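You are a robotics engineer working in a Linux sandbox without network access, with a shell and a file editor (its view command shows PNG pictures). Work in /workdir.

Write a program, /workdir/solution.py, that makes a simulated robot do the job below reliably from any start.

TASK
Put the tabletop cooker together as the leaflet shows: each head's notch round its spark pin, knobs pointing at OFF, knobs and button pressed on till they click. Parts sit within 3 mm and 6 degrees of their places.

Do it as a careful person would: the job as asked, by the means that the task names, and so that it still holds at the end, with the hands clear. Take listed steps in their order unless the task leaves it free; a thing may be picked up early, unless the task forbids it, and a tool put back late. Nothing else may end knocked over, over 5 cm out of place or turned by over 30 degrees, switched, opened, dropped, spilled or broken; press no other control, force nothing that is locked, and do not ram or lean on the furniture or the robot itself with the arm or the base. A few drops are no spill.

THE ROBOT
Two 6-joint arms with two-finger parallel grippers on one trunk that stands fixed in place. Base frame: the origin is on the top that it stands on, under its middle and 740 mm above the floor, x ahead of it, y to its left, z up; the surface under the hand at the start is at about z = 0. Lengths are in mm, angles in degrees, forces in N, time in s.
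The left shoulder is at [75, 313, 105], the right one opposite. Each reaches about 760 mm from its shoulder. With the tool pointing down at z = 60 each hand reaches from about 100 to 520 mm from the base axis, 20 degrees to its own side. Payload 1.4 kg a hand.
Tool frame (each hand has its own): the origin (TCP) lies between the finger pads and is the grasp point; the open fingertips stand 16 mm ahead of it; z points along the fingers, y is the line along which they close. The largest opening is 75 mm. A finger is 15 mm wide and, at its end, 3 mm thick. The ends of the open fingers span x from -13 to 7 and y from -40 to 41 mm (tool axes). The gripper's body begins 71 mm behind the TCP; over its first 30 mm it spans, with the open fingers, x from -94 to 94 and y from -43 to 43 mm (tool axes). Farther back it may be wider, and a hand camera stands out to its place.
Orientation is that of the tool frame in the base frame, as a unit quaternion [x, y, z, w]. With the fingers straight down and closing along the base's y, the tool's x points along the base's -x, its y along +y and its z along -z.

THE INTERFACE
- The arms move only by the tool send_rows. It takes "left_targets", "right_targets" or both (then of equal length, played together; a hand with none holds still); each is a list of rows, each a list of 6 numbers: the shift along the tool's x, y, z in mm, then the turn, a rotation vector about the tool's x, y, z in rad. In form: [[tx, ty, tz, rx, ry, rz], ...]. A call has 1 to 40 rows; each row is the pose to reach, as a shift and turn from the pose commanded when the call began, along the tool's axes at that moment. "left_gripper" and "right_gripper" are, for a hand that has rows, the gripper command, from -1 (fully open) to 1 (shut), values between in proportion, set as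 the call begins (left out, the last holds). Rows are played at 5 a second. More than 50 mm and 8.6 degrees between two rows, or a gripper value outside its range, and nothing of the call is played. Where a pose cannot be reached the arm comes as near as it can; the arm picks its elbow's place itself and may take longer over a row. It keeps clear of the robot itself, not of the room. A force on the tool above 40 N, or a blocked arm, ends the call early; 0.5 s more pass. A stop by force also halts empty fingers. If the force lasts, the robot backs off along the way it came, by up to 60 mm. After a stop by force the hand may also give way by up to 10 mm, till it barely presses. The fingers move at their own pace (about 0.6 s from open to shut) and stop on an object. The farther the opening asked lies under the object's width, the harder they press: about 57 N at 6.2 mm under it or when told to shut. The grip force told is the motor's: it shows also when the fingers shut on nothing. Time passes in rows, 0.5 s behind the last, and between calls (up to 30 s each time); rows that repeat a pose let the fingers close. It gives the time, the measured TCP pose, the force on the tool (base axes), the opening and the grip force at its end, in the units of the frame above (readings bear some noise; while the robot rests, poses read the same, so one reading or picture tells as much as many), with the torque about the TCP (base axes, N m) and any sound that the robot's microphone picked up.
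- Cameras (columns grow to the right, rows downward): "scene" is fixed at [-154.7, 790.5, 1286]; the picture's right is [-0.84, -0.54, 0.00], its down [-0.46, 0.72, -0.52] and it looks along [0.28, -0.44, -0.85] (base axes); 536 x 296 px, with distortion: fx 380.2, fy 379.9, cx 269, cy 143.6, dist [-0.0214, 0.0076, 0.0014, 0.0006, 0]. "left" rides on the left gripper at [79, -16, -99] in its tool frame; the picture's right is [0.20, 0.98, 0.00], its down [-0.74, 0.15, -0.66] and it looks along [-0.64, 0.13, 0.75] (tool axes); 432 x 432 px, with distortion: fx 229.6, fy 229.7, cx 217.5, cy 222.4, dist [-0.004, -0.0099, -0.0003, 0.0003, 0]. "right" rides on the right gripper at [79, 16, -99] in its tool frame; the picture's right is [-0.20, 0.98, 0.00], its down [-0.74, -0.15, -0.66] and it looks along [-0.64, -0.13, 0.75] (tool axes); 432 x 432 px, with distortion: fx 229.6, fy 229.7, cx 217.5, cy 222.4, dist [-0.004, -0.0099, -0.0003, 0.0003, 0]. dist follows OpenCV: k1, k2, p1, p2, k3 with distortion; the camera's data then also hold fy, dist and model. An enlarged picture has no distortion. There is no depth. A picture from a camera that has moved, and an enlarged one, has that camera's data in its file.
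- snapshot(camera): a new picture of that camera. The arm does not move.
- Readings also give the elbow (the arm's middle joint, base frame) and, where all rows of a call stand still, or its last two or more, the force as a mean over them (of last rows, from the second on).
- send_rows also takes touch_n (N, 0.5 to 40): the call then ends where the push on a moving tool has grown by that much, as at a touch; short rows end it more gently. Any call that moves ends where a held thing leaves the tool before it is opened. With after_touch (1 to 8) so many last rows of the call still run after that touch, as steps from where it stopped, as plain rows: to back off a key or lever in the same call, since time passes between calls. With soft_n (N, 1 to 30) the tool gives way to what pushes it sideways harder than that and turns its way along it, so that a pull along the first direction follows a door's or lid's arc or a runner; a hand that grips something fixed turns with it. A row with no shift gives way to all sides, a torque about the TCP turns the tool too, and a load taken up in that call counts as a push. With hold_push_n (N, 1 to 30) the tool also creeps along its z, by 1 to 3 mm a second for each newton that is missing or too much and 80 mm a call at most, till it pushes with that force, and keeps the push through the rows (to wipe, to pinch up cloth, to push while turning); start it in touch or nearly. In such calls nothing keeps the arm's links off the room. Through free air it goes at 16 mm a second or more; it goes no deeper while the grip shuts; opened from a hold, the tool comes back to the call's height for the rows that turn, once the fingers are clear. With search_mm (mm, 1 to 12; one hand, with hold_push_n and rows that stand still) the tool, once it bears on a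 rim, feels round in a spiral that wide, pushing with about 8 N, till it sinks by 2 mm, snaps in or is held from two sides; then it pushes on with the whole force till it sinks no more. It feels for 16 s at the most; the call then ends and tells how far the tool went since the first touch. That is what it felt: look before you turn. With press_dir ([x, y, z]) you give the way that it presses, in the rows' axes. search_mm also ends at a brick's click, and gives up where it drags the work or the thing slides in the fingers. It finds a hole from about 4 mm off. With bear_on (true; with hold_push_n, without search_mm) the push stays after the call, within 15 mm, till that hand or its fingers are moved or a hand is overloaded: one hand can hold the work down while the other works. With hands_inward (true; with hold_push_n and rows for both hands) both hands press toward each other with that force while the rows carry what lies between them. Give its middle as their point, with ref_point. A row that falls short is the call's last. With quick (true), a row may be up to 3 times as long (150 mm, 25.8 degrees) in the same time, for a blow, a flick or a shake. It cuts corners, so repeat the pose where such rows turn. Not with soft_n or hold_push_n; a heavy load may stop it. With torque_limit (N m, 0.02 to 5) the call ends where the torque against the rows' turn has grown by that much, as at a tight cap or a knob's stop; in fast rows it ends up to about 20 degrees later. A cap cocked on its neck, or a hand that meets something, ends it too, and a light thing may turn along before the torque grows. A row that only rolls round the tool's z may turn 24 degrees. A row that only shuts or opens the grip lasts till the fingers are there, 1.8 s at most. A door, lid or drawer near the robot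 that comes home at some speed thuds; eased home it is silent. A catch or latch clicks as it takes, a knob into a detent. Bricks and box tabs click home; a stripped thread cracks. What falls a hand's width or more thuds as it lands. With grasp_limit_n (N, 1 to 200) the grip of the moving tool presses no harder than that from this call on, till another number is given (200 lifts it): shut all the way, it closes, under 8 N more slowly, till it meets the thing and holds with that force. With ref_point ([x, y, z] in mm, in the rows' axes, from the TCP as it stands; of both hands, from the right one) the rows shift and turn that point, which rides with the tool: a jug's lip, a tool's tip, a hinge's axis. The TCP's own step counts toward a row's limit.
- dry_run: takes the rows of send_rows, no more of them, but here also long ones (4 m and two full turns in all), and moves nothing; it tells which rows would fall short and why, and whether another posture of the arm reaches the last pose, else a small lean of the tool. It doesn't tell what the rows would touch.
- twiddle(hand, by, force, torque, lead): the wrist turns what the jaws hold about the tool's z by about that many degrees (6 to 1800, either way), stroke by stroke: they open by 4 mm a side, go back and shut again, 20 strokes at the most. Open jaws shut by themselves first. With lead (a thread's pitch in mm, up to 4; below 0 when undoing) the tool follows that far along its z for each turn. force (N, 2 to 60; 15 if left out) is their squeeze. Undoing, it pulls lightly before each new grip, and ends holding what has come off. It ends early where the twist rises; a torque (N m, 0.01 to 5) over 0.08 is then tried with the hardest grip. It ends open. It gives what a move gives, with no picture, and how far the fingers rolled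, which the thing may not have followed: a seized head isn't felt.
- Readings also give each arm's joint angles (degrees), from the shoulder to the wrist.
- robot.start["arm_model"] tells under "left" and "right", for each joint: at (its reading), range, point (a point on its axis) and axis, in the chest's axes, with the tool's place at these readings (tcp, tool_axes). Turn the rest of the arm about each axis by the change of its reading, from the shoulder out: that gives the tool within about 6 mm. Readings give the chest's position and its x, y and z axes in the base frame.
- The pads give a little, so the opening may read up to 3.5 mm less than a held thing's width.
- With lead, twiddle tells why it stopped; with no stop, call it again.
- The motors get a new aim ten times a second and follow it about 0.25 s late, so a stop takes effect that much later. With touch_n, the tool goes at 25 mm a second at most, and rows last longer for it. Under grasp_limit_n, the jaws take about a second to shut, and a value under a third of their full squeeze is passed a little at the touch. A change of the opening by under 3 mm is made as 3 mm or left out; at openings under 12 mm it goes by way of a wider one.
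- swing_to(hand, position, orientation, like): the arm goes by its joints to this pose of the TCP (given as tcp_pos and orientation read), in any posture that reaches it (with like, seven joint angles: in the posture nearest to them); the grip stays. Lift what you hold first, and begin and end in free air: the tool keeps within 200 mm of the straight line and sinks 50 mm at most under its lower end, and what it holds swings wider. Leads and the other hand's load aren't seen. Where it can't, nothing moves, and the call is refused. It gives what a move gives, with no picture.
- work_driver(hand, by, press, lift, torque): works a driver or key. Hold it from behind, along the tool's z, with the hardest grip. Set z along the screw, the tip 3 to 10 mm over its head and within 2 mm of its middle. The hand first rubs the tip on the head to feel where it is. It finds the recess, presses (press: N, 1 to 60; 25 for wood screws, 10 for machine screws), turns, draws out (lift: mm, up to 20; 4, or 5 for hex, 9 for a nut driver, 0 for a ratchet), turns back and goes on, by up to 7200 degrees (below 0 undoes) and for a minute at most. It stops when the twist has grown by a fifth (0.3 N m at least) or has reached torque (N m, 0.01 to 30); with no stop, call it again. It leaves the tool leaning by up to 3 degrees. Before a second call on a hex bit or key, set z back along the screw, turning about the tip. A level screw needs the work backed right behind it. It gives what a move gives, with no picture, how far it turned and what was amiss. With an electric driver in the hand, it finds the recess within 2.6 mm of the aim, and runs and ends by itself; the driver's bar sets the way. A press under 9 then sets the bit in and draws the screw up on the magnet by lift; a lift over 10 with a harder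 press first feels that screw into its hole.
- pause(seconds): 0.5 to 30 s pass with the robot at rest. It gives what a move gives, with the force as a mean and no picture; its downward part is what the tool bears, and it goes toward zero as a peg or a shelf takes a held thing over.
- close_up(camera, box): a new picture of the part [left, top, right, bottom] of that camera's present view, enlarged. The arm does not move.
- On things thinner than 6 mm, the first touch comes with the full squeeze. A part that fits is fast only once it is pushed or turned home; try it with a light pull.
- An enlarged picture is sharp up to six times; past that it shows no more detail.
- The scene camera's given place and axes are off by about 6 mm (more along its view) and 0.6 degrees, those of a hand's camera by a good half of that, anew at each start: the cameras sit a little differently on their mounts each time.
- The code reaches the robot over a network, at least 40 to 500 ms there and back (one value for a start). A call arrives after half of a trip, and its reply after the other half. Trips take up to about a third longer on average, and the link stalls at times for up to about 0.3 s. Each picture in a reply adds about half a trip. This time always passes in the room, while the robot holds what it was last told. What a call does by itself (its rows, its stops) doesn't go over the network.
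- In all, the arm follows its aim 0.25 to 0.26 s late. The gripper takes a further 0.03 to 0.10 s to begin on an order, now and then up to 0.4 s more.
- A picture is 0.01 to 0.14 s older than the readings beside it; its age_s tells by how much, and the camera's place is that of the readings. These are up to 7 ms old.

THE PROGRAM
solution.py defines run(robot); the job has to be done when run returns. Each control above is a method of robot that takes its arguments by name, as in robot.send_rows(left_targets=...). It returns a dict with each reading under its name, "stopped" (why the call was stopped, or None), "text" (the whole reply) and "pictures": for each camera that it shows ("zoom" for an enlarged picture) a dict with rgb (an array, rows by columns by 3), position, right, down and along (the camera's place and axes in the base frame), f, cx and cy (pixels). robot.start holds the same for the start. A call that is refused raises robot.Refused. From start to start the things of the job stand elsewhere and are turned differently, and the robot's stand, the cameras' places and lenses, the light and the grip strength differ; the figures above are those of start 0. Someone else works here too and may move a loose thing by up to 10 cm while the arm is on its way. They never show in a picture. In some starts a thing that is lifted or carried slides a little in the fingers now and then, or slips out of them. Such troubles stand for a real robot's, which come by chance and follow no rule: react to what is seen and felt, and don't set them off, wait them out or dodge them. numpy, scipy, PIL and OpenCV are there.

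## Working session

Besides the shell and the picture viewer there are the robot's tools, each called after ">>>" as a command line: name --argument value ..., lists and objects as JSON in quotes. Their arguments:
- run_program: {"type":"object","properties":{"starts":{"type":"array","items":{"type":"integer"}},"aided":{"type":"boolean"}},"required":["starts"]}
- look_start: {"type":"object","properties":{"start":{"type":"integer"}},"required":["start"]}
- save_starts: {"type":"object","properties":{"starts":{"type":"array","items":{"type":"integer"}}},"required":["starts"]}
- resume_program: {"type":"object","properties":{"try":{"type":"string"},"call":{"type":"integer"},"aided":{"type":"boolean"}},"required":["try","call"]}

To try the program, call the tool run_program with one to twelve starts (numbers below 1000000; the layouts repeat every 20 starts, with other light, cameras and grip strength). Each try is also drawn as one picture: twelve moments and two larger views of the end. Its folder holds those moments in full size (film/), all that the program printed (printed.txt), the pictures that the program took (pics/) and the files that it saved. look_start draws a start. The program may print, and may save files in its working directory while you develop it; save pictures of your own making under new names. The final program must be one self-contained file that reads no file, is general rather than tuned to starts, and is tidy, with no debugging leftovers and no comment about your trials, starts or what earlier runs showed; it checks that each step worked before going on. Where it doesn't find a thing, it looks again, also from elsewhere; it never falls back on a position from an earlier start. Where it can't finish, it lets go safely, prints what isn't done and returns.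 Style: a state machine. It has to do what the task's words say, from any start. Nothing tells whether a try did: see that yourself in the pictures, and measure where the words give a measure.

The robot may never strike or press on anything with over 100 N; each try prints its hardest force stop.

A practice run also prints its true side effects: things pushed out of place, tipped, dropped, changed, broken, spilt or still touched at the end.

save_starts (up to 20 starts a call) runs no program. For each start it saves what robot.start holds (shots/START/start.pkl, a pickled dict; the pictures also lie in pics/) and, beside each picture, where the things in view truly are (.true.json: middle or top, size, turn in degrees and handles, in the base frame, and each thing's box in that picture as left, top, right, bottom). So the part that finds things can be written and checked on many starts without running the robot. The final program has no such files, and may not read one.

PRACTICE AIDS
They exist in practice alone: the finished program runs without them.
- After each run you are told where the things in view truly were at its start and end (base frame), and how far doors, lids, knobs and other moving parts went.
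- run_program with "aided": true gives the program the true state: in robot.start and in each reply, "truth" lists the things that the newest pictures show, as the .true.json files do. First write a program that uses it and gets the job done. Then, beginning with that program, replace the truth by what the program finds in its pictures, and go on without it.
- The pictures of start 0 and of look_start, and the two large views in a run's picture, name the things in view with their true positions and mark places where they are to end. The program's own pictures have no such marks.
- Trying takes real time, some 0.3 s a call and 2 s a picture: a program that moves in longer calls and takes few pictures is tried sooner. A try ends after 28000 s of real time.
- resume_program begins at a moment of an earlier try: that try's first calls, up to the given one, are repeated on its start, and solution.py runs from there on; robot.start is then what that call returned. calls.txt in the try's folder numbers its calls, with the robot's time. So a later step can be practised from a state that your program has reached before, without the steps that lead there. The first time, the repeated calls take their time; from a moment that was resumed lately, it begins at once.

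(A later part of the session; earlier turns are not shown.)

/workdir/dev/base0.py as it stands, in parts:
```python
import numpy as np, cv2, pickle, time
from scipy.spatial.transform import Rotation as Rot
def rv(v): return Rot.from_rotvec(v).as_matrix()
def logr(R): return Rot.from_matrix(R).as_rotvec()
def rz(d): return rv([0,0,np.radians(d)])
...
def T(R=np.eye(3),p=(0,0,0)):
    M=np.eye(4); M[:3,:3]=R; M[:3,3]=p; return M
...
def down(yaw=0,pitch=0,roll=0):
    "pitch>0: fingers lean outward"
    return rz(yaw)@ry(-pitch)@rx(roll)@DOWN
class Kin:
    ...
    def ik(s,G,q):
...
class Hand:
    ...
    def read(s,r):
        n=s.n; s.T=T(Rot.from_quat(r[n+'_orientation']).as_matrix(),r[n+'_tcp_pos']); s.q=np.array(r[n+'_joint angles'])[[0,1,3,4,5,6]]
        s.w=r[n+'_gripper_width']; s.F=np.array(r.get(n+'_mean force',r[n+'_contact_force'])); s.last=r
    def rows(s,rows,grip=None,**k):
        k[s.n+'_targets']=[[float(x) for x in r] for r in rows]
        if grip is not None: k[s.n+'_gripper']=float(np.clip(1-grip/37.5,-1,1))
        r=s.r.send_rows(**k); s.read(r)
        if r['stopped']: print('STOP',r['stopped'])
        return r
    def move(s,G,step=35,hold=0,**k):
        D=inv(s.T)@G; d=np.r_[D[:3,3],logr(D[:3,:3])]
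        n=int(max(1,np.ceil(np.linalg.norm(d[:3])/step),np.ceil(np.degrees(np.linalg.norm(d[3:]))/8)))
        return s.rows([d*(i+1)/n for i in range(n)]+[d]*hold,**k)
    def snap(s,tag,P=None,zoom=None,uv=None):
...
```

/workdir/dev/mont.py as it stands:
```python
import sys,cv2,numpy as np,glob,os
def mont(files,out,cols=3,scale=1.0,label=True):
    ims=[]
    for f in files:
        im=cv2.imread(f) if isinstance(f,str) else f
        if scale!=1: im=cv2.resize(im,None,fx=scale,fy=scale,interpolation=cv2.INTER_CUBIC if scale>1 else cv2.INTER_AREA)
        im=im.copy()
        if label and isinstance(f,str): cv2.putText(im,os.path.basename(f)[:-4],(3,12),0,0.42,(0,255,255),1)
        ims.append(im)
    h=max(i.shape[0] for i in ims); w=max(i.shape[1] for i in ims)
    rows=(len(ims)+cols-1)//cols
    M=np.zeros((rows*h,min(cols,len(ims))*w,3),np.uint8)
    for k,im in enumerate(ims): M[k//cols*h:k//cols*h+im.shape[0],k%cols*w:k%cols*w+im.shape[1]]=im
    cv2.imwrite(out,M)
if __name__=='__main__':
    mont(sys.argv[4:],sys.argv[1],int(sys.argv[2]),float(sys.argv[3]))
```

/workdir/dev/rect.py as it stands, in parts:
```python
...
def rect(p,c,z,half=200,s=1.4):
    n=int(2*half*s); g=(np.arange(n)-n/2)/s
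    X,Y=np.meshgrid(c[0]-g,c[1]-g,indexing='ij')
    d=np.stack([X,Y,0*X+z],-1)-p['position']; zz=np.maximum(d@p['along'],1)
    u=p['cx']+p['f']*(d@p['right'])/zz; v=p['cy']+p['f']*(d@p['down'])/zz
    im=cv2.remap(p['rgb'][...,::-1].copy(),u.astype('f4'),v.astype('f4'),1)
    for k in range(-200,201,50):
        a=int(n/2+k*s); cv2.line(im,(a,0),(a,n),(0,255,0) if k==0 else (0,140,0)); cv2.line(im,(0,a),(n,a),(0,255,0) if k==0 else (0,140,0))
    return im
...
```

View /workdir/dev/m.png

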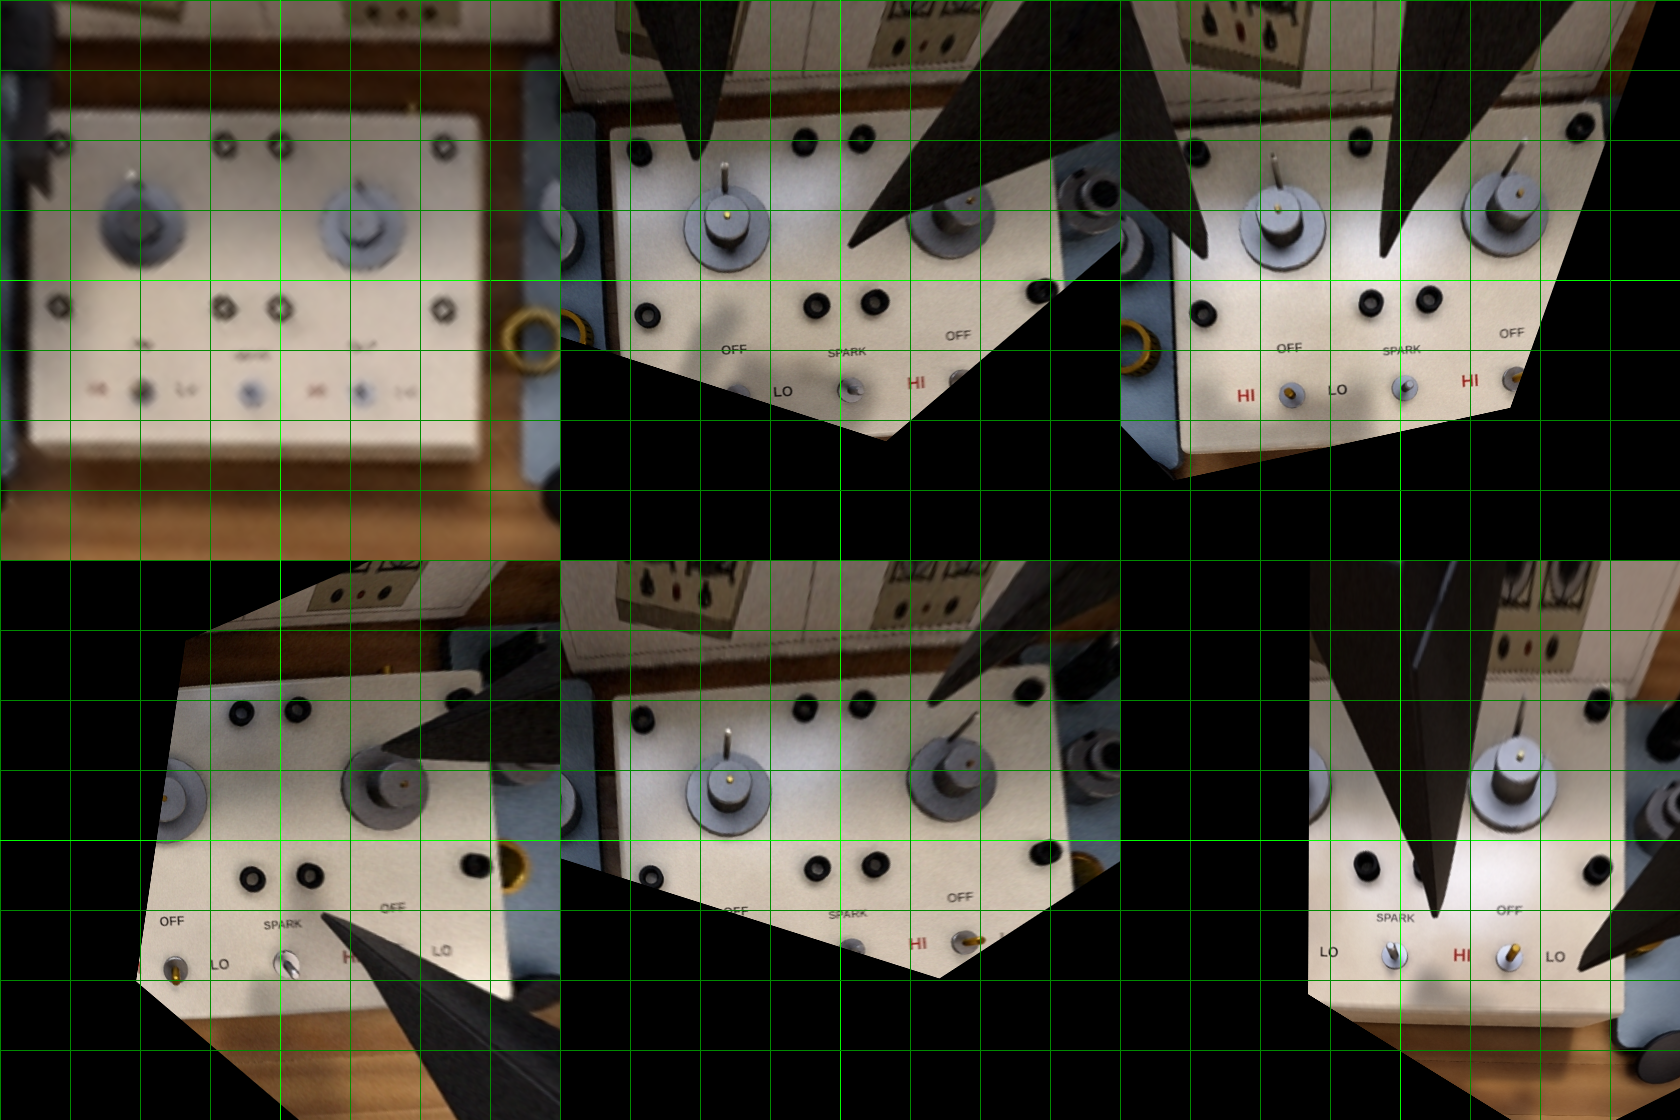

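```bash
cd /workdir; mkdir -p src; cat > src/a_geom.py <<'E'
import itertools

import cv2
import numpy as np
from scipy.spatial.transform import Rotation

cv2.setNumThreads(1)

# ---------------------------------------------------------------- geometry
# Poses are 4 x 4 matrices in mm; angles are degrees, rotation vectors radians.

UP = np.array([0.0, 0.0, 1.0])
norm = np.linalg.norm


def pose(rot=None, at=(0, 0, 0)):
    m = np.eye(4)
    if rot is not None:
        m[:3, :3] = rot
    m[:3, 3] = at
    return m


def shift(x=0.0, y=0.0, z=0.0):
    return pose(at=(x, y, z))


def rot_of(vec):
    return cv2.Rodrigues(np.array(vec, float))[0]


def vec_of(rot):
    return Rotation.from_matrix(rot[:3, :3]).as_rotvec()


def turn(axis, degrees):
    return pose(rot_of(np.eye(3)["xyz".index(axis)] * np.radians(degrees)))


def inv(m):
    return pose(m[:3, :3].T, -m[:3, :3].T @ m[:3, 3])


def apply(m, points):
    return np.asarray(points, float) @ m[:3, :3].T + m[:3, 3]


def unit(v):
    return v / np.maximum(norm(v, axis=-1, keepdims=True), 1e-9)


def nudge(m, step):
    """The pose m shifted by step[:3] and turned by step[3:] about its own origin (outer axes)."""
    return pose(rot_of(step[3:]) @ m[:3, :3], m[:3, 3] + step[:3])


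def between(a, b):
    """The step that nudges pose a to pose b."""
    return np.r_[b[:3, 3] - a[:3, 3], vec_of(b[:3, :3] @ a[:3, :3].T)]


def yaw_of(m):
    return np.degrees(np.arctan2(m[1, 0] - m[0, 1], m[0, 0] + m[1, 1]))


def tilt_of(m):
    return np.degrees(np.arccos(np.clip(m[2, 2], -1, 1)))


def wrap(degrees, period=360.0):
    return (degrees + period / 2) % period - period / 2


def spread(mm, degrees):
    """Six standard deviations of a pose; each argument is one number or one for each axis."""
    return np.r_[np.ones(3) * mm, np.radians(np.ones(3) * degrees)]


E
cat > src/b_solids.py <<'E'
# ---------------------------------------------------------------- solids
# A solid lists points and tangents on its edges, and tells how far rays go before they meet it.


def segments(ends, pitch):
    points, tangents = [], []
    for a, b in np.array(ends, float):
        n = max(2, int(round(norm(b - a) / pitch)))
        points.append(a + (b - a) * ((np.arange(n) + 0.5) / n)[:, None])
        tangents.append(np.tile(unit(b - a), (n, 1)))
    return np.vstack(points), np.vstack(tangents)


class Lathe:
    """A body of revolution about an upright axis; the profile lists (radius, height)."""

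    def __init__(self, profile, at=(0, 0), count=48, dark=False, plain=(), notch=None):
        self.profile, self.at, self.dark = np.array(profile, float), np.r_[at, 0.0], dark
        angle = (np.arange(count) + 0.5) * 2 * np.pi / count
        ring = np.c_[np.cos(angle), np.sin(angle), 0 * angle]
        rims = [(r, z) for i, (r, z) in enumerate(self.profile) if r > 0 and i not in plain]
        points = np.vstack([ring * r + UP * z for r, z in rims])
        keep = np.ones(len(points), bool)
        if notch:
            keep = (points[:, 0] < notch[0]) | (abs(points[:, 1]) > notch[1])
        self.points = points[keep] + self.at
        self.tangents = np.tile(np.cross(UP, ring), (len(rims), 1))[keep]
        self.walls = [(a[0], a[1], b[1]) for a, b in zip(self.profile, self.profile[1:])
                      if a[0] == b[0] > 0 and b[1] - a[1] > 3.2]
        low, high = self.profile[:, 1].min(), self.profile[:, 1].max()
        self.middle = self.at + UP * (low + high) / 2
        self.radius = np.hypot(self.profile[:, 0].max(), (high - low) / 2)

    def edges(self, eye):
        points, tangents = [self.points], [self.tangents]
        x, y, _ = eye - self.at
        for (r, low, high), side in itertools.product(self.walls, (-1, 1)):
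            angle = np.arctan2(y, x) + side * np.arccos(min(1.0, r / max(np.hypot(x, y), 1e-6)))
            foot = self.at + [r * np.cos(angle), r * np.sin(angle), 0]
            points.append(foot + np.outer(low + (high - low) * np.array([0.2, 0.5, 0.8]), UP))
            tangents.append(np.tile(UP, (3, 1)))
        return np.vstack(points), np.vstack(tangents)

    def hit(self, eye, rays):
        o = eye - self.at
        (r0, z0), (r1, z1) = self.profile[:-1].T[:, :, None], self.profile[1:].T[:, :, None]
        dd, od, oo = (rays[:, :2] ** 2).sum(1), rays[:, :2] @ o[:2], o[:2] @ o[:2]
        dz, flat = rays[:, 2], z0 == z1
        with np.errstate(all="ignore"):
            t = (z0 - o[2]) / dz
            r = np.sqrt(oo + t * (2 * od + t * dd))
            best = np.where(flat & ((r - r0) * (r - r1) <= 0) & (t > 0), t, np.inf)
            slope = (r1 - r0) / (z1 - z0)
            base = r0 + slope * (o[2] - z0)
            a, b, c = dd - (slope * dz) ** 2, od - base * slope * dz, oo - base ** 2
            root = np.sqrt(b * b - a * c)
            for t in ((-b - root) / a, (-b + root) / a):
                z = o[2] + t * dz
                best = np.where(((z - z0) * (z - z1) <= 0) & (t > 0) & (t < best), t, best)
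        return best.min(0)


class Block:
    """A convex body, given by its corners."""

    def __init__(self, corners, pitch=4.0, dark=False):
        self.corners, self.dark = np.array(corners, float), dark
        hull = ConvexHull(self.corners)
        self.planes = np.unique(hull.equations.round(6), axis=0)
        ends = sorted({tuple(sorted(set(hull.simplices[i]) & set(hull.simplices[j])))
                       for i, near in enumerate(hull.neighbors) for j in near
                       if hull.equations[i, :3] @ hull.equations[j, :3] < 0.9999})
        self.points, self.tangents = segments(self.corners[np.array(ends)], pitch)
        self.middle = self.corners.mean(0)
        self.radius = norm(self.corners - self.middle, axis=1).max()

    def edges(self, eye):
        return self.points, self.tangents

    def hit(self, eye, rays):
        along = self.planes[:, :3] @ rays.T
        with np.errstate(all="ignore"):
            t = -(self.planes[:, :3] @ eye + self.planes[:, 3])[:, None] / along
        enter = np.where(along < 0, t, 0).max(0)
        leave = np.where(along >= 0, t, np.inf).min(0)
        return np.where(enter < leave, enter, np.inf)


class Lines:
    """Edges drawn on another solid."""

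    def __init__(self, ends, pitch):
        self.points, self.tangents = segments(ends, pitch)
        self.dark, self.middle, self.radius = False, self.points.mean(0), 0.0

    def edges(self, eye):
        return self.points, self.tangents

    def hit(self, eye, rays):
        return np.full(len(rays), np.inf)


def box(xs, ys, zs, yaw=0.0, bevel=0.0, **style):
    corners = np.array(list(itertools.product(xs, ys, zs)), float)
    if bevel:
        inward = np.sign(corners.mean(0) - corners) * bevel
        corners = np.vstack([corners + inward * (1 - axis) for axis in np.eye(3)])
    return Block(apply(turn("z", yaw), corners), **style)


def first_hit(solids, eye, rays):
    """How far each unit ray from the eye goes before it meets one of the solids."""
    best = np.full(len(rays), np.inf)
    for solid in solids:
        to = solid.middle - eye
        near = np.flatnonzero(to @ to - (rays @ to) ** 2 < solid.radius ** 2)
        if len(near):
            best[near] = np.minimum(best[near], solid.hit(eye, rays[near]))
    return best


E
sed -i 's/^from scipy.spatial.transform import Rotation/from scipy.spatial import ConvexHull\nfrom scipy.spatial.transform import Rotation/' src/a_geom.py
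cat > dev/fitlab.py <<'E'
"""multi-image fitting of parametric models (development only)"""
import sys,pickle,time
sys.path.insert(0,'/workdir/dev')
from mont import mont
exec(open('/workdir/src/a_geom.py').read()); exec(open('/workdir/src/b_solids.py').read())
np.set_printoptions(precision=2,suppress=True,linewidth=170)
class Pic:
    def __init__(s,d):
        s.d=d; s.rgb=d['rgb']; s.f=np.array([d['f'],d.get('fy',d['f'])]); s.c=np.array([d['cx'],d['cy']])-0.5; s.dist=d.get('dist')
        s.C=pose(Rotation.from_matrix(np.c_[d['right'],d['down'],d['along']]).as_matrix(),d['position'])
        s.tone=cv2.GaussianBlur(np.sqrt(s.rgb.astype('f4')+10),(0,0),0.7); s.mask=None
        s.tone=cv2.GaussianBlur(s.rgb.astype('f4'),(0,0),0.7)
    def project(s,P):
        xy=P[...,:2]/np.maximum(P[...,2:],1)
        if s.dist is not None:
            k1,k2,p1,p2,_=s.dist; x,y=xy[...,0],xy[...,1]; r2=np.minimum(x*x+y*y,2.5)
            xy=xy*(1+k1*r2+k2*r2*r2)[...,None]+np.stack([2*p1*x*y+p2*(r2+2*x*x),p1*(r2+2*y*y)+2*p2*x*y],-1)
        return xy*s.f+s.c
def alledges(solids,eye):
    E=[s.edges(eye) for s in solids]
    return np.vstack([e[0] for e in E]),np.vstack([e[1] for e in E]),np.concatenate([np.full(len(e[0]),s.dark) for e,s in zip(E,solids)])
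def visible(solids,M,pic):
    eye=inv(M)[:3,3]; P,Tn,dark=alledges(solids,eye)
    Q=apply(M,P); uv=pic.project(Q); h,w=pic.rgb.shape[:2]
    ok=(Q[:,2]>20)&(uv>3).all(1)&(uv<[w-4,h-4]).all(1)
    if pic.mask is not None: ok[ok]&=~pic.mask[uv[ok,1].astype(int),uv[ok,0].astype(int)]
    i=np.flatnonzero(ok); P,Tn,dark=P[i],Tn[i],dark[i]
    d=norm(P-eye,axis=1); side=unit(np.cross(P-eye,Tn))
    ok=first_hit(solids,eye,unit(P-eye+side*.03))>d-.4; ok|=first_hit(solids,eye,unit(P-eye-side*.03))>d-.4
    ds=[s for s in solids if s.dark]
    a=np.isinf(first_hit(ds,eye,unit(P-eye+side*.05))); b=np.isinf(first_hit(ds,eye,unit(P-eye-side*.05)))
    ok&=~dark|(a!=b); side[b]*=-1
    i,P,Tn,side,dark=i[ok],P[ok],Tn[ok],side[ok],dark[ok]
    uv=uv[i]; t=unit(pic.project(apply(M,P+Tn*.1))-uv); n=np.c_[t[:,1],-t[:,0]]
    n*=np.sign(((pic.project(apply(M,P+side*.1))-uv)*n).sum(1))[:,None]
    return i,P,uv,n,dark
def measure(pic,uv,n,dark,sig):
    R=int(3*sig+3); s=np.arange(-R,R+.1,.5); t=np.c_[-n[:,1],n[:,0]]; pr=0
    for k in(-1,0,1):
        g=(uv[:,None]+n[:,None]*s[:,None]+t[:,None]*k).astype('f4'); pr=pr+cv2.remap(pic.tone,g[...,0],g[...,1],cv2.INTER_CUBIC,borderMode=cv2.BORDER_REPLICATE)/3
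    G=pr[:,2:]-pr[:,:-2]; m=np.where(dark[:,None],np.maximum(G.mean(2),0),norm(G,axis=2)/1.73); s=s[1:-1]
    pk=(m[:,1:-1]>m[:,:-2])&(m[:,1:-1]>=m[:,2:])&(m[:,1:-1]>1.5)
    off=s[1:-1]+.25*(m[:,:-2]-m[:,2:])/np.minimum(m[:,:-2]-2*m[:,1:-1]+m[:,2:],-1e-6)
    sc=np.where(pk,m[:,1:-1]**np.where(dark,1,.5)[:,None]*np.exp(-.5*np.clip(off/sig,-9,9)**2),0); j=sc.argmax(1); r=np.arange(len(uv))
    return np.where(sc[r,j]>0,off[r,j],0),np.where(sc[r,j]>0,np.minimum(1,m[r,j+1]/6),0)
def bundle(pics,solids_of,poses_of,x,sd,sigs=(8,5,3,2,1.5,1,1),verbose=True):
    "solids_of(x)->list per pic or single list; poses_of(x)->list of model-in-camera poses"
    x=np.array(x,float); x0=x.copy(); sd=np.array(sd,float)
    for sig in sigs:
        S=solids_of(x); Ms=poses_of(x); obs=[]
        for p,M in zip(pics,Ms):
            i,P,uv,n,dark=visible(S,M,p)
            if len(i)==0: obs.append(None); continue
            off,w=measure(p,uv,n,dark,sig); obs.append((i,uv,n,off,w/(1+(off/(.6*sig))**2)**2,P))
        off=np.concatenate([o[3] for o in obs if o]); w=np.concatenate([o[4] for o in obs if o]); J=np.zeros((len(off),len(x)))
        for k in range(len(x)):
            e=min(sd[k]*1e-3,1e-3); y=x.copy(); y[k]+=e; S2=solids_of(y); M2=poses_of(y); a=0
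            for p,M,Mb,o in zip(pics,Ms,M2,obs):
                if not o: continue
                if S2 is not S or not np.array_equal(M,Mb):
                    P=o[5]
                    if S2 is not S:
                        P=alledges(S2,inv(M)[:3,3])[0]; P=P[o[0]] if len(P)>o[0].max() else o[5]; P=np.where((abs(P-o[5]).max(1)<5*e)[:,None],P,o[5])
                    J[a:a+len(o[0]),k]=((p.project(apply(Mb,P))-o[1])*o[2]).sum(1)/e
                a+=len(o[0])
        W=w/(.5*sig)**2; H=J.T@(J*W[:,None])+np.diag(sd**-2.); x+=np.linalg.solve(H,J.T@(W*off)-(x-x0)/sd**2)
        if verbose: print('sig',sig,'n',len(off),'inl %.2f'%np.mean((abs(off)<1)&(w>0)),'rms %.2f'%np.sqrt((w*off**2).sum()/w.sum()))
    return x,np.sqrt(np.diag(np.linalg.inv(H))),[np.mean((abs(o[3])<1)&(o[4]>0)) if o else 0 for o in obs]
def memo(fn,n):
    c={}
    def g(x):
        k=tuple(x[:n])
        if k not in c:
            if len(c)>200: c.clear()
            c[k]=fn(*k)
        return c[k]
    return g
def draw(pic,S,M,sc=2,gam=.7,txt=''):
    im=cv2.resize((255*(pic.rgb[...,::-1]/255.)**gam).astype('u1'),None,fx=sc,fy=sc,interpolation=cv2.INTER_CUBIC)
    i,P,uv,n,dark=visible(S,M,pic)
    for (u,v),d in zip((uv+.5)*sc-.5,dark): cv2.circle(im,(int(u*16),int(v*16)),14,(0,255,0) if d else (0,0,255),-1,cv2.LINE_AA,4)
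    cv2.putText(im,txt,(3,14),0,.5,(0,255,255)); return im
def fingermask(pic,base):
    "mask from median of plain pictures"
    g=np.stack(np.meshgrid(np.arange(432.),np.arange(432.)),-1); uv=base[0].project(np.dstack([(g-pic.c)/pic.f*100,np.full((432,432),100.)])).astype('f4')
    pic.mask=cv2.remap(base[1],uv[...,0],uv[...,1],0,borderMode=cv2.BORDER_REPLICATE)>0
def load(run):
    L=[Pic(d) for d in pickle.load(open(f'/workdir/runs/{run}/log.pkl','rb'))]
    for h in('left','right'):
        pl=[p for p in L if p.d['hand']==h and p.dist is not None and p.d['w']>74]
        if not pl: continue
        m=(np.percentile([p.rgb.mean(2) for p in pl],80,axis=0)<55).astype('u1'); m[330:]=1; m=cv2.dilate(cv2.morphologyEx(m,cv2.MORPH_CLOSE,np.ones((25,25))),np.ones((7,7)))
        for p in L:
            if p.d['hand']==h: fingermask(p,(pl[0],m))
    return L
E
cat > dev/fit_cooker.py <<'E'
from fitlab import *
names='bx by so sr sri sh dr dh br bh kx ky wr wh kr kh tr th pr pa prr ph H bev'.split()
v0=[40,78,58,8.5,5,5,30,2,15,16,-78,78,9,1,3,14,3.5,14,24,25,2,26,55,3]
def cooker(bx,by,so,sr,sri,sh,dr,dh,br,bh,kx,ky,wr,wh,kr,kh,tr,th,pr,pa,prr,ph,H,bev):
    S=[]
    for s in(1,-1):
        for a,b in itertools.product((1,-1),(1,-1)): S.append(Lathe([(sr,0),(sr,sh),(sri,sh),(sri,0)],(bx+a*so,s*by+b*so),24,True))
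        S.append(Lathe([(dr,0),(dr,dh),(br,dh),(br,bh),(0,bh)],(bx,s*by)))
        S.append(Lathe([(prr,dh),(prr,ph),(0,ph)],(bx+pr*np.cos(np.radians(pa)),s*(by-pr*np.sin(np.radians(pa)))),8))
        S.append(Lathe([(wr,0),(wr,wh),(kr,wh),(kr,kh-1),(kr-1,kh),(0,kh)],(kx,s*ky),24))
    S.append(Lathe([(wr,0),(wr,wh),(tr,wh),(tr,th-1),(tr-1,th),(0,th)],(kx,0),24))
    return S
def init(p,W):
    "match dark blobs to the sockets"
    S=cooker(*v0); best=None
    M0=inv(p.C)@W; g=cv2.GaussianBlur(p.rgb.mean(2).astype('f4'),(0,0),2); g[p.mask]=np.nan
    bg=cv2.dilate(np.nan_to_num(g),np.ones((41,41))); dk=np.nan_to_num(1-g/bg,nan=.3)
    C=np.array([s.middle+[6*np.cos(a),6*np.sin(a),0] for s in S if s.dark for a in range(6)]); O=np.array([s.middle+[14*np.cos(a),14*np.sin(a),0] for s in S if s.dark for a in range(6)])
    def val(M,C):
        uv=p.project(apply(M,C)).astype(int); ok=((uv>=0)&(uv<432)).all(1); r=np.full(len(C),.3); r[ok]=dk[uv[ok,1],uv[ok,0]]; return r.sum()
    for yaw in range(-6,7,2):
        for dx in range(-18,19,3):
            for dy in range(-18,19,3):
                M=M0@shift(dx,dy)@turn('z',yaw); v=val(M,C)-val(M,O)
                if best is None or v>best[0]: best=(v,M)
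    return best[1]
if __name__=='__main__':
    pics=[];grp=[];M0=[];info=[]
    for run,W in(('004_start4',shift(350,130,55)),('004_start1',shift(336,76,55)@turn('z',-2))):
        for p in load(run):
            if p.d['tag'] not in('cooker','shaft','stem','burner'): continue
            if p.dist is not None:
                M=init(p,W); S=cooker(*v0)
                x,_,sc=bundle([p],lambda x:S,lambda x:[nudge(M,x)],np.zeros(6),spread(8,3),(4,3,2,1.5,1),False); M0.append(nudge(M,x)); info.append((run,p.d['hand'],p.d['T'],p.d['q'],p.C))
            pics.append(p); grp.append(len(M0)-1)
    n=len(v0); so=memo(cooker,n); sd=np.ones(n)*2; sd[0]=sd[1]=1e-3
    def po(x):
        Ms=[nudge(M,x[n+6*k:n+6*k+6]) for k,M in enumerate(M0)]; return [Ms[g] for g in grp]
    x,e,sc=bundle(pics,so,po,np.r_[v0,np.zeros(6*len(M0))],np.r_[sd,np.tile(spread(8,3),len(M0))],(5,4,3,3,2,2,1.5,1,1))
    print({k:round(float(a),2) for k,a in zip(names,x)}); print(np.array(sc))
    pickle.dump((x[:n],[nudge(M,x[n+6*k:n+6*k+6]) for k,M in enumerate(M0)],info),open('/workdir/dev/ck.pkl','wb'))
    Ms=po(x); pick=[next(i for i,p in enumerate(pics) if p.d['tag']==t and p.dist is None and i>=k) for t,k in(('cooker',0),('shaft',20),('stem',20),('burner',34))]
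    mont([draw(pics[i],so(x),Ms[i]) for i in pick],'/workdir/dev/m.png',2)
E
cd dev; export OMP_NUM_THREADS=1; time python3 fit_cooker.py
```

```text
sig 5 n 40449 inl 0.47 rms 1.21
sig 4 n 40405 inl 0.57 rms 0.92
sig 3 n 40896 inl 0.64 rms 0.72
sig 3 n 41510 inl 0.66 rms 0.69
sig 2 n 41570 inl 0.71 rms 0.52
sig 2 n 41557 inl 0.72 rms 0.51
sig 1.5 n 41072 inl 0.74 rms 0.41
sig 1 n 40552 inl 0.76 rms 0.31
sig 1 n 40534 inl 0.76 rms 0.31
{'bx': 40.0, 'by': 78.0, 'so': 58.01, 'sr': 8.36, 'sri': 4.73, 'sh': 4.68, 'dr': 30.44, 'dh': 2.41, 'br': 14.16, 'bh': 15.32, 'kx': -77.88, 'ky': 77.88, 'wr': 9.03, 'wh': 0.54, 'kr': 2.99, 'kh': 13.05, 'tr': 3.02, 'th': 13.17, 'pr': 23.54, 'pa': 26.45, 'prr': 1.62, 'ph': 26.87, 'H': 55.0, 'bev': 3.0}
[0.88 0.87 0.87 0.86 0.85 0.85 0.85 0.88 0.84 0.85 0.86 0.81 0.84 0.9  0.86 0.84 0.78 0.81 0.71 0.82 0.8  0.91 0.43 0.76 0.79 0.84 0.76 0.76 0.75 0.89 0.88 0.69 0.64
 0.37 0.33 0.44 0.86 0.85 0.69 0.68 0.19 0.69 0.46 0.73 0.67 0.75 0.78 0.81 0.86 0.84 0.83 0.79 0.83 0.73 0.75 0.82 0.77 0.38 0.68 0.7  0.75 0.74 0.88 0.28 0.72 0.79
 0.8  0.74 0.55 0.7  0.84 0.87 0.58 0.49 0.15 0.1  0.52 0.79 0.82 0.8  0.78 0.54 0.43 0.17 0.26 0.29 0.53 0.54 0.12 0.27 0.22]
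real	0m37.907s
user	0m36.855s
sys	0m0.948s
```

View /workdir/dev/m.png

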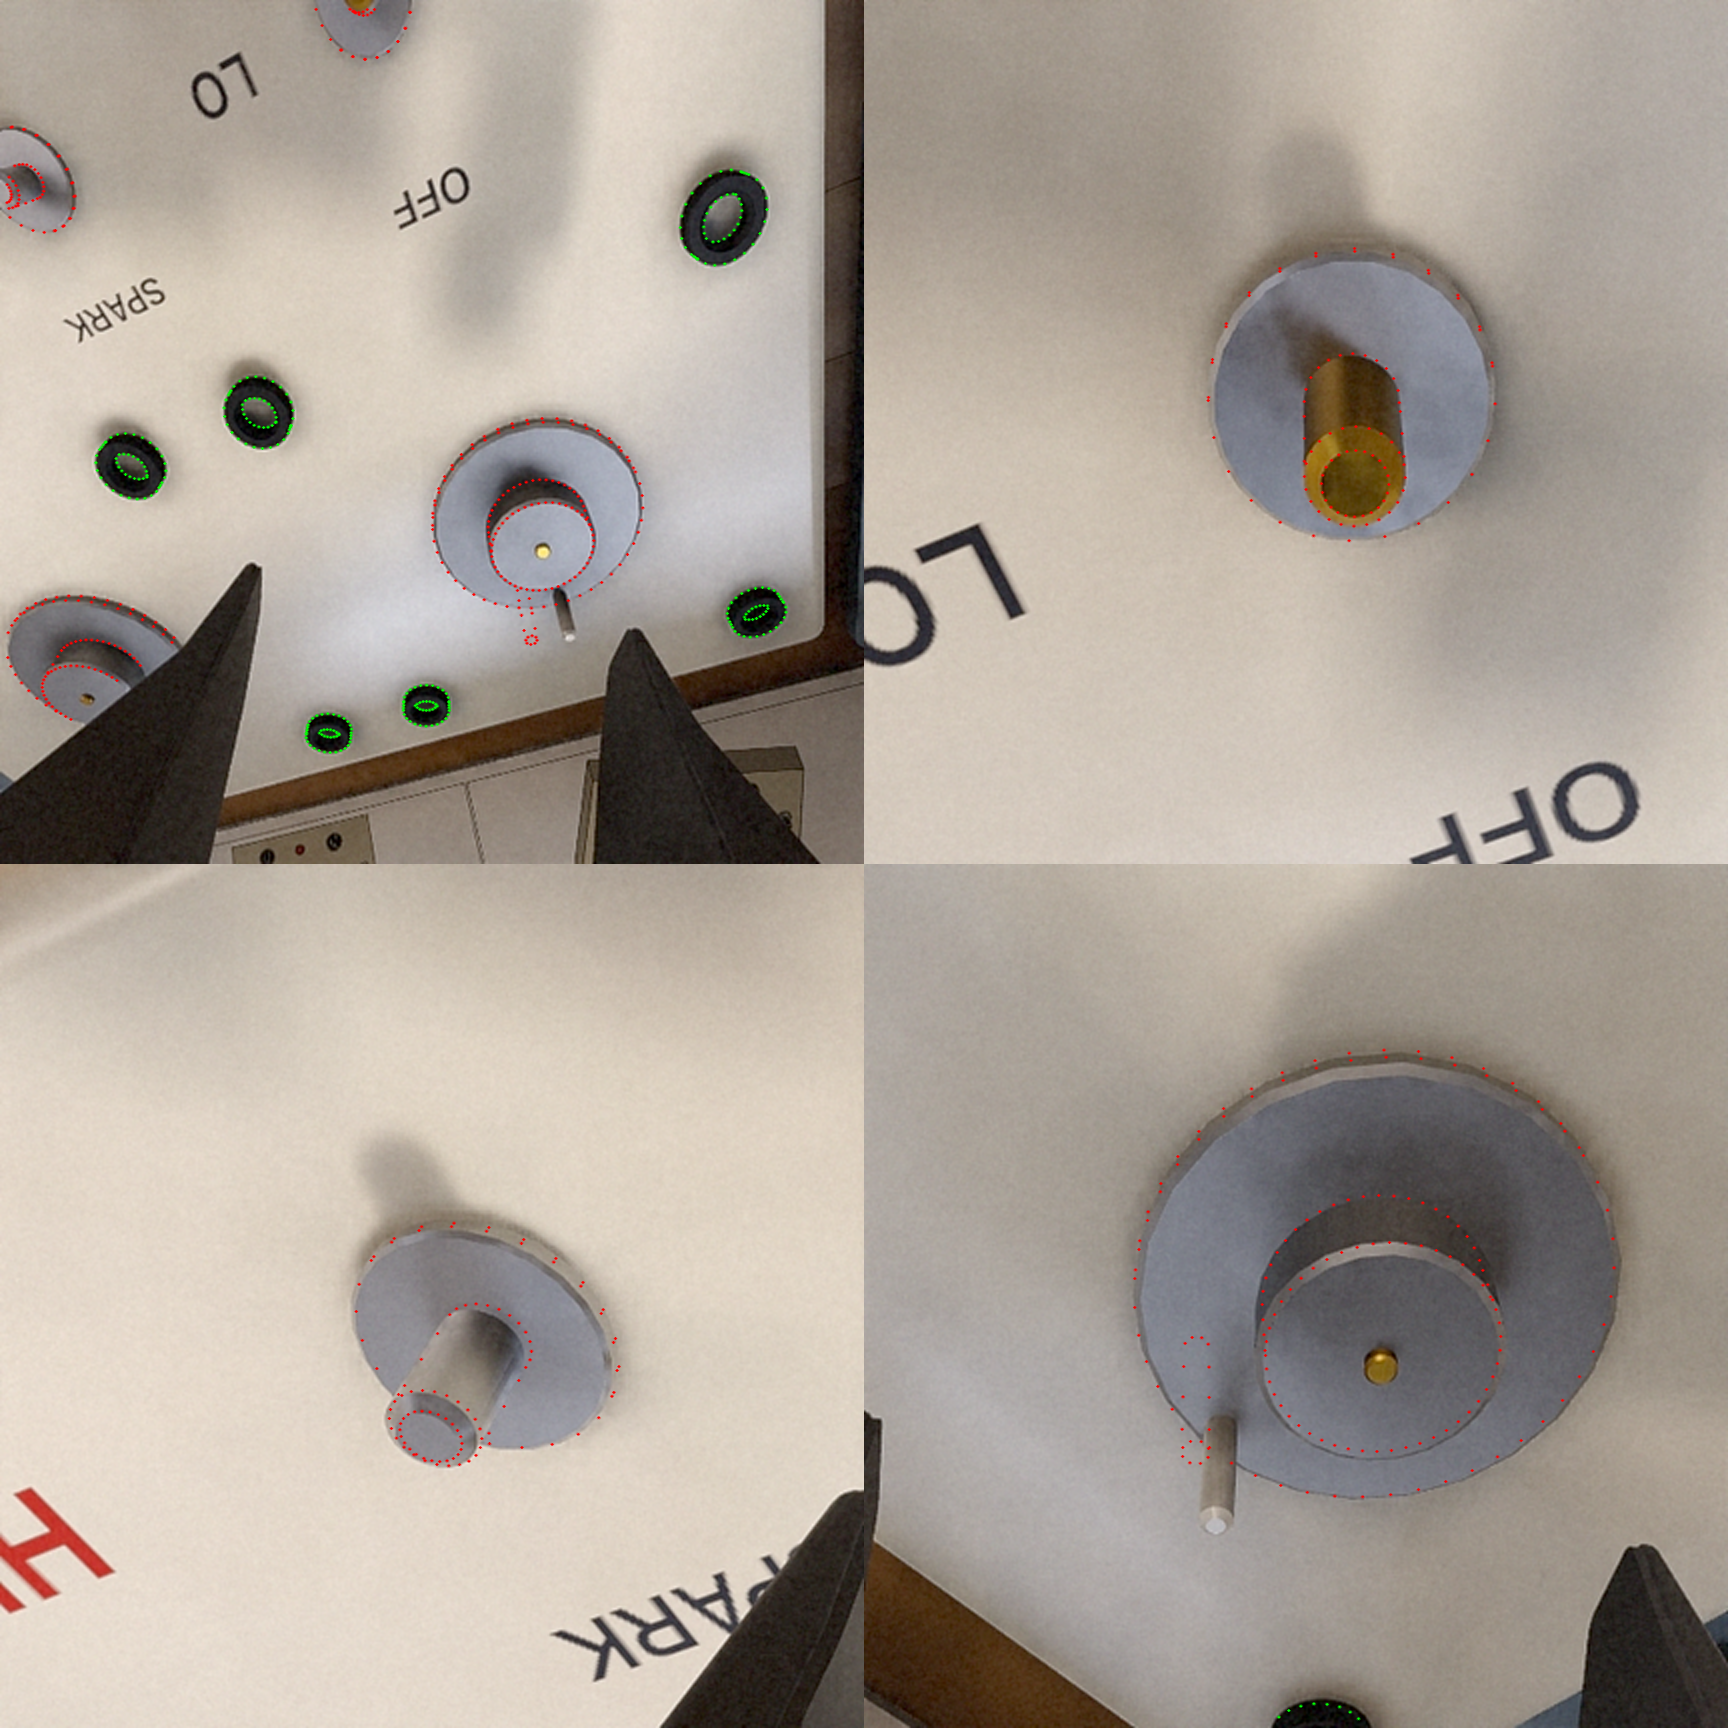

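```bash
cd /workdir/dev; export OMP_NUM_THREADS=1; python3 - <<'E'
s=open('fit_cooker.py').read()
a=s.index("names="); b=s.index("def init")
s=s[:a]+'''names='bx by so sr sri sh dr dh br bh kx ky wr wh kr kh tr th pr pa prr ph c1 c2 c3 c4 c5 ox oy'.split()
v0=[40,78,58,8.5,4.75,5,30.5,3,14.5,16,-78,78,9,1,3,13,3,13,25.5,0,2,26,.5,.8,.3,1,.5,0,0]
def cooker(bx,by,so,sr,sri,sh,dr,dh,br,bh,kx,ky,wr,wh,kr,kh,tr,th,pr,pa,prr,ph,c1,c2,c3,c4,c5,ox,oy):
    S=[]
    for s in(1,-1):
        for a,b in itertools.product((1,-1),(1,-1)): S.append(Lathe([(sr,0),(sr,sh-c5),(sr-c5,sh),(sri+c5,sh),(sri,sh-c5),(sri,0)],(bx+a*so,s*by+b*so),24,True))
        S.append(Lathe([(dr,0),(dr,dh-c1),(dr-c1,dh),(br,dh),(br,bh-c2),(br-c2,bh),(0,bh)],(bx,s*by)))
        S.append(Lathe([(prr,dh),(prr,ph-1),(prr-1,ph),(0,ph)],(bx+pr*np.cos(np.radians(pa)),s*(by-pr*np.sin(np.radians(pa)))),8))
        S.append(Lathe([(wr,0),(wr,wh-c3),(wr-c3,wh),(kr,wh),(kr,kh-c4),(kr-c4,kh),(0,kh)],(kx,s*ky),24))
    S.append(Lathe([(wr,0),(wr,wh-c3),(wr-c3,wh),(tr,wh),(tr,th-c4),(tr-c4,th),(0,th)],(kx,0),24))
    return S
'''+s[b:]
s=s.replace("return [Ms[g] for g in grp]","return [turn('y',np.degrees(x[n-2]/p.f[0]))@turn('x',-np.degrees(x[n-1]/p.f[0]))@inv(p.C)@info[g][4]@Ms[g] for g,p in zip(grp,pics)]")
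open('fit_cooker.py','w').write(s)
E
time python3 fit_cooker.py
cat > an1.py <<'E'
from fitlab import *
x,Ms,info=pickle.load(open('ck.pkl','rb'))
W={'004_start4':shift(350,130,55),'004_start1':shift(336,76,55)@turn('z',-2)}
for M,(run,h,T,q,C) in zip(Ms,info):
    Ct=W[run]@inv(M); Tt=Ct@inv(C)@T; d=between(T,Tt); 
    print(run[-1],h[0],q.round(0),'tcp err',d[:3].round(1),'rot',np.degrees(d[3:]),'tool',np.degrees(T[:3,:3].T@d[3:]))
E
python3 an1.py
```

```text
sig 5 n 52142 inl 0.53 rms 1.13
sig 4 n 52630 inl 0.62 rms 0.88
sig 3 n 53587 inl 0.68 rms 0.70
sig 3 n 53705 inl 0.69 rms 0.68
sig 2 n 53713 inl 0.73 rms 0.52
sig 2 n 53729 inl 0.74 rms 0.51
sig 1.5 n 53707 inl 0.76 rms 0.43
sig 1 n 53627 inl 0.78 rms 0.32
sig 1 n 53460 inl 0.78 rms 0.32
{'bx': 40.0, 'by': 78.0, 'so': 58.02, 'sr': 8.4, 'sri': 4.67, 'sh': 4.71, 'dr': 30.72, 'dh': 2.46, 'br': 14.11, 'bh': 15.14, 'kx': -77.83, 'ky': 77.91, 'wr': 8.95, 'wh': 0.44, 'kr': 2.96, 'kh': 12.52, 'tr': 2.96, 'th': 12.56, 'pr': 26.68, 'pa': -0.07, 'prr': 2.03, 'ph': 24.04, 'c1': 1.13, 'c2': 0.12, 'c3': 0.19, 'c4': 0.95, 'c5': 0.34, 'ox': 0.03, 'oy': -0.01}
[0.88 0.85 0.88 0.85 0.82 0.88 0.9  0.9  0.87 0.86 0.85 0.81 0.84 0.87 0.89 0.86 0.87 0.81 0.7  0.8  0.76 0.57 0.4  0.72 0.85 0.82 0.85 0.86 0.73 0.89 0.86 0.64 0.62
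 0.26 0.39 0.53 0.87 0.86 0.74 0.75 0.19 0.6  0.62 0.79 0.67 0.82 0.91 0.83 0.86 0.85 0.86 0.83 0.83 0.75 0.68 0.85 0.78 0.41 0.79 0.71 0.76 0.79 0.63 0.25 0.71 0.87
 0.86 0.79 0.75 0.74 0.85 0.85 0.6  0.62 0.18 0.17 0.62 0.83 0.88 0.82 0.79 0.55 0.48 0.13 0.26 0.41 0.65 0.68 0.23 0.47 0.51]
4 l [21. 21. 76. 83. 90. -8.] tcp err [ 1.5 -1.8 -5.7] rot [ 0.09 -2.12 -3.46] tool [-1.15 -1.79  3.45]
4 l [ 20.  29.  64.  86.  90. -11.] tcp err [ 1.2 -3.2 -5.5] rot [ 0.24 -1.98 -3.65] tool [-1.18 -1.6   3.66]
4 l [15. 35. 54. 86. 91. 14.] tcp err [ 1.4 -4.4 -5. ] rot [ 0.69 -1.35 -3.73] tool [-0.4  -1.33  3.78]
4 l [19. 11. 89. 80. 90. 20.] tcp err [ 1.2 -2.5 -6.1] rot [ 0.52 -2.3  -3.4 ] tool [-0.51 -2.31  3.39]
4 l [ 28.  10.  90.  80.  90. -31.] tcp err [ 2.1 -1.6 -5.3] rot [-0.16 -2.27 -3.37] tool [-1.88 -1.3   3.36]
4 l [ 32.  20.  77.  79.  88. -28.] tcp err [ 1.9 -2.3 -5.2] rot [ 0.16 -2.42 -3.37] tool [-1.85 -1.08  3.55]
4 l [ 37.  19.  80.  82.  90. -73.] tcp err [ 3.9 -3.2 -4.6] rot [-0.43 -1.71 -3.42] tool [-1.75  0.17  3.43]
4 l [35. 14. 90. 77. 90.  4.] tcp err [-0.1 -4.  -6.4] rot [-0.18 -2.37 -3.74] tool [-1.09 -2.13  3.73]
4 l [ 24.   6. 101.  72.  90.  -6.] tcp err [ 0.9 -2.6 -4.8] rot [ 0.05 -1.91 -3.64] tool [-1.   -1.64  3.64]
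4 l [ 20.  -4. 112.  72.  90.  39.] tcp err [ 0.6 -3.8 -6. ] rot [ 0.4  -2.47 -3.63] tool [ 0.5  -2.43  3.64]
4 l [20.  7. 81. 77. 88. -9.] tcp err [ 1.2 -3.1 -4.2] rot [ 0.98 -2.55 -3.39] tool [-1.18 -1.74  3.81]
4 l [11. 24. 77. 79. 90. 50.] tcp err [ 4.1 -4.2 -3.9] rot [-0.26  1.29 -3.27] tool [-0.62  1.17  3.26]
4 l [ 34.   8.  95.  75. 109.  -6.] tcp err [ 1.2 -2.  -4.4] rot [ 0.33 -1.19 -3.2 ] tool [-1.02 -1.73  2.78]
4 r [55. 35. 62. 83. 90. 75.] tcp err [ 7.8 -4.7 -4.2] rot [0.53 0.35 1.92] tool [-0.37  0.52 -1.92]
1 l [30. 23. 74. 83. 90. -0.] tcp err [ 5.9 -6.5 -4.6] rot [ 0.3  -1.04  0.5 ] tool [-0.78 -0.75 -0.49]
1 l [23. 36. 53. 86. 92. 22.] tcp err [ 6.9 -4.6 -4.3] rot [ 0.15 -0.82  0.12] tool [-0.17 -0.82 -0.11]
1 l [30. 14. 86. 80. 90. 30.] tcp err [ 6.8 -3.6 -6.4] rot [ 0.08 -1.7   0.22] tool [-0.07 -1.7  -0.23]
1 l [ 37.  14.  86.  80.  90. -23.] tcp err [ 2.9 -8.  -6. ] rot [-0.05 -1.88  0.27] tool [-1.6  -0.99 -0.28]
1 l [ 40.  25.  69.  81.  88. -20.] tcp err [ 3.3 -8.3 -5.4] rot [ 0.09 -1.86  0.3 ] tool [-1.68 -0.84 -0.16]
1 l [ 45.  25.  72.  84.  90. -65.] tcp err [ 0.2 -9.2 -3.9] rot [ 0.6  -0.74  0.09] tool [-0.49  0.81 -0.09]
1 l [43. 19. 83. 78. 90. 12.] tcp err [ 4.  -8.4 -7.2] rot [-0.18 -1.66 -0.03] tool [-0.7  -1.51  0.02]
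1 l [34.  9. 98. 72. 90.  4.] tcp err [ 4.4 -7.1 -5.3] rot [-0.05 -1.36  0.04] tool [-0.62 -1.21 -0.04]
1 l [ 32.  -1. 109.  72.  90.  51.] tcp err [ 6.  -3.3 -6.9] rot [-0.14 -1.94 -0.03] tool [ 0.78 -1.78  0.04]
1 l [30. 10. 79. 77. 90.  0.] tcp err [ 4.8 -7.4 -3. ] rot [ 0.15 -1.57  0.17] tool [-0.92 -1.3   0.07]
1 l [19. 24. 76. 79. 90. 59.] tcp err [ 7.1 -1.3 -4. ] rot [0.41 0.2  0.75] tool [-0.44 -0.11 -0.75]
1 l [ 43.  14.  88.  80. 109.   4.] tcp err [ 4.8 -7.2 -6.2] rot [-0.34 -1.5   0.43] tool [-0.67 -1.16 -0.87]
1 l [ 24.  17.  84.  85.  71. -17.] tcp err [ 4.6 -7.4 -6.2] rot [ 0.24 -1.8  -0.16] tool [-1.35 -1.09  0.56]
1 r [52. 34. 63. 83. 90. 22.] tcp err [10.1 -9.5 -0.9] rot [-1.29 -1.39  4.59] tool [ 1.79 -0.54 -4.6 ]
1 r [52. 22. 82. 76. 90. 72.] tcp err [ 5.2 -7.2  2.1] rot [-3.09 -0.52  4.58] tool [ 2.75 -1.6  -4.55]
real	0m48.264s
user	0m47.134s
sys	0m1.104s
```

```bash
cd /workdir/dev; export OMP_NUM_THREADS=1; python3 - <<'E'
from base0 import *
d=pickle.load(open('../shots/1/start.pkl','rb'))
k=Kin(d['arm_model']['left'],np.array([0,0,105.]))
print('max z by r (cols) and pitch (rows), margin 2 deg'); rs=list(range(120,700,40)); print('    ',rs)
for pitch in(-20,-10,0,5,10,15,20,30,40,50):
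    row=[]
    for r in rs:
        best=-1; q=k.at
        for z in range(20,400,5):
            q2,m=k.ik(T(down(0,pitch),[60+r,300,z]),q)
            if m>2: best=z; q=q2
            elif best>0: break
        row.append(best)
    print(str(pitch).rjust(4),' '+'  '.join(str(x).rjust(3) for x in row))
E
cd ..; cat dev/base0.py > solution.py; cat >> solution.py <<'E'
def run(robot):
    np.set_printoptions(precision=2,suppress=True,linewidth=170)
    tr=robot.start['truth']
    H={n:Hand(robot,n) for n in('left','right')}
    ck=np.array([t for t in tr if t['name']=='tabletop cooker'][0]['centre'])
    def go(h,p,yaw,pitch=0,roll=0,**k):
        G=T(down(yaw,pitch,roll),p); q,m=h.kin.ik(G,h.q)
        if m<1: print('skip',p,yaw,pitch,roll,m); return False
        h.move(G,hold=2,**k); return True
    for n,h in H.items():
        sg=1 if n=='left' else -1
        go(h,[330,300*sg,170],0,15)
        for t in tr:
            c=np.array(t['centre'])
            if (c[1]-ck[1])*sg<0 or t['name'] not in('pan support','cooker knob','burner head','burner lid','drip ring'): continue
            az=np.degrees(np.arctan2(c[1]-300*sg,c[0]-60)); far=c[0]>350
            for off,z,dy,pit in(((30,150,0,22),(-40,130,0,20),(-10,120,25,20),(-60,70,0,30)) if far else ((0,110,60,0),(0,110,-60,0))):
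                if t['name']=='pan support' and z<100: off=-110
                if go(h,np.r_[c[:2],z]+rz(az+dy)@[off,0,0],az+dy,pit):
                    h.snap(t['name']); dist=np.linalg.norm(c-h.pic['position'])
                    h.snap(t['name'],c,min(6,432/(229*(t['size'][0]*1.3+35)/dist)))
        go(h,[330,300*sg,170],0,15)
        go(h,[ck[0]-70,ck[1]+45*sg,95],-35*sg,10)
        for w in(75,55,30,8,0):
            h.rows([[0]*6]*2,grip=w); h.snap('finger'); h.snap('finger',zoom=2,uv=(216,216))
        h.rows([[0]*6]*2,grip=75)
        go(h,[ck[0]-10,ck[1]+60*sg,140],-35*sg,15)
        h.snap('hyst'); tot=np.zeros(3); p0=h.T.copy()
        if n=='left':
          for ax in range(3):
            for s in(1,1,1,1,1,5,-1,-1,-1,-1,-1,-5):
                d=np.zeros(6); d[ax]=s; h.rows([d]); tot+=d[:3]; h.snap('hyst'); D=inv(p0)@h.T
                print(n,tot,D[:3,3],np.degrees(logr(D[:3,:3])),h.F)
        rng=np.random.default_rng(0)
        for i in range(8):
            d=np.r_[rng.normal(size=3)*6-tot,0,0,0]; h.rows([d/2,d]); tot+=d[:3]; D=inv(p0)@h.T; e0=D[:3,3]-tot; h.snap('hyst')
            h.rows([np.array([1,1,1,.004,.004,.01])*a for a in(4,-3.5,3,-2.5,2,-1.5,1,-.5,0)]); D=inv(p0)@h.T; h.snap('hyst')
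            print(n,'dither',d[:3],e0,D[:3,3]-tot)
        go(h,[330,300*sg,170],0,15)
    go(H['left'],[300,90,130],0,0); go(H['right'],[300,-60,170],80,15)
    for yaw in(0,-45,-85):
        go(H['left'],[300,90,130],yaw,0); H['right'].snap('other'); H['right'].snap('other',H['left'].T[:3,3]+[0,0,30],2.5)
    pickle.dump(H['left'].log+H['right'].log,open('log.pkl','wb'))
E
```

```text
max z by r (cols) and pitch (rows), margin 2 deg
     [120, 160, 200, 240, 280, 320, 360, 400, 440, 480, 520, 560, 600, 640, 680]
 -20  110  110  105   95   75   45   -1   -1   -1   -1   -1   -1   -1   -1   -1
 -10  130  135  135  130  120  100   70   30   -1   -1   -1   -1   -1   -1   -1
   0  145  160  170  170  165  150  130  100   60   -1   -1   -1   -1   -1   -1
   5  160  175  185  190  185  175  160  135   95   35   -1   -1   -1   -1   -1
  10  170  190  200  205  205  200  185  165  135   85   -1   -1   -1   -1   -1
  15  185  205  220  225  230  225  210  195  165  125   50   -1   -1   -1   -1
  20  195  220  240  250  250  250  240  220  195  160  100   -1   -1   -1   -1
  30  230  260  280  290  295  295  290  275  255  225  175  110   -1   -1   -1
  40  270  305  325  340  345  345  340  330  310  280  240  195  130   25   -1
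  50  325  355  375  390  395  395  390  380  360  330  300  260  210  140   30
```

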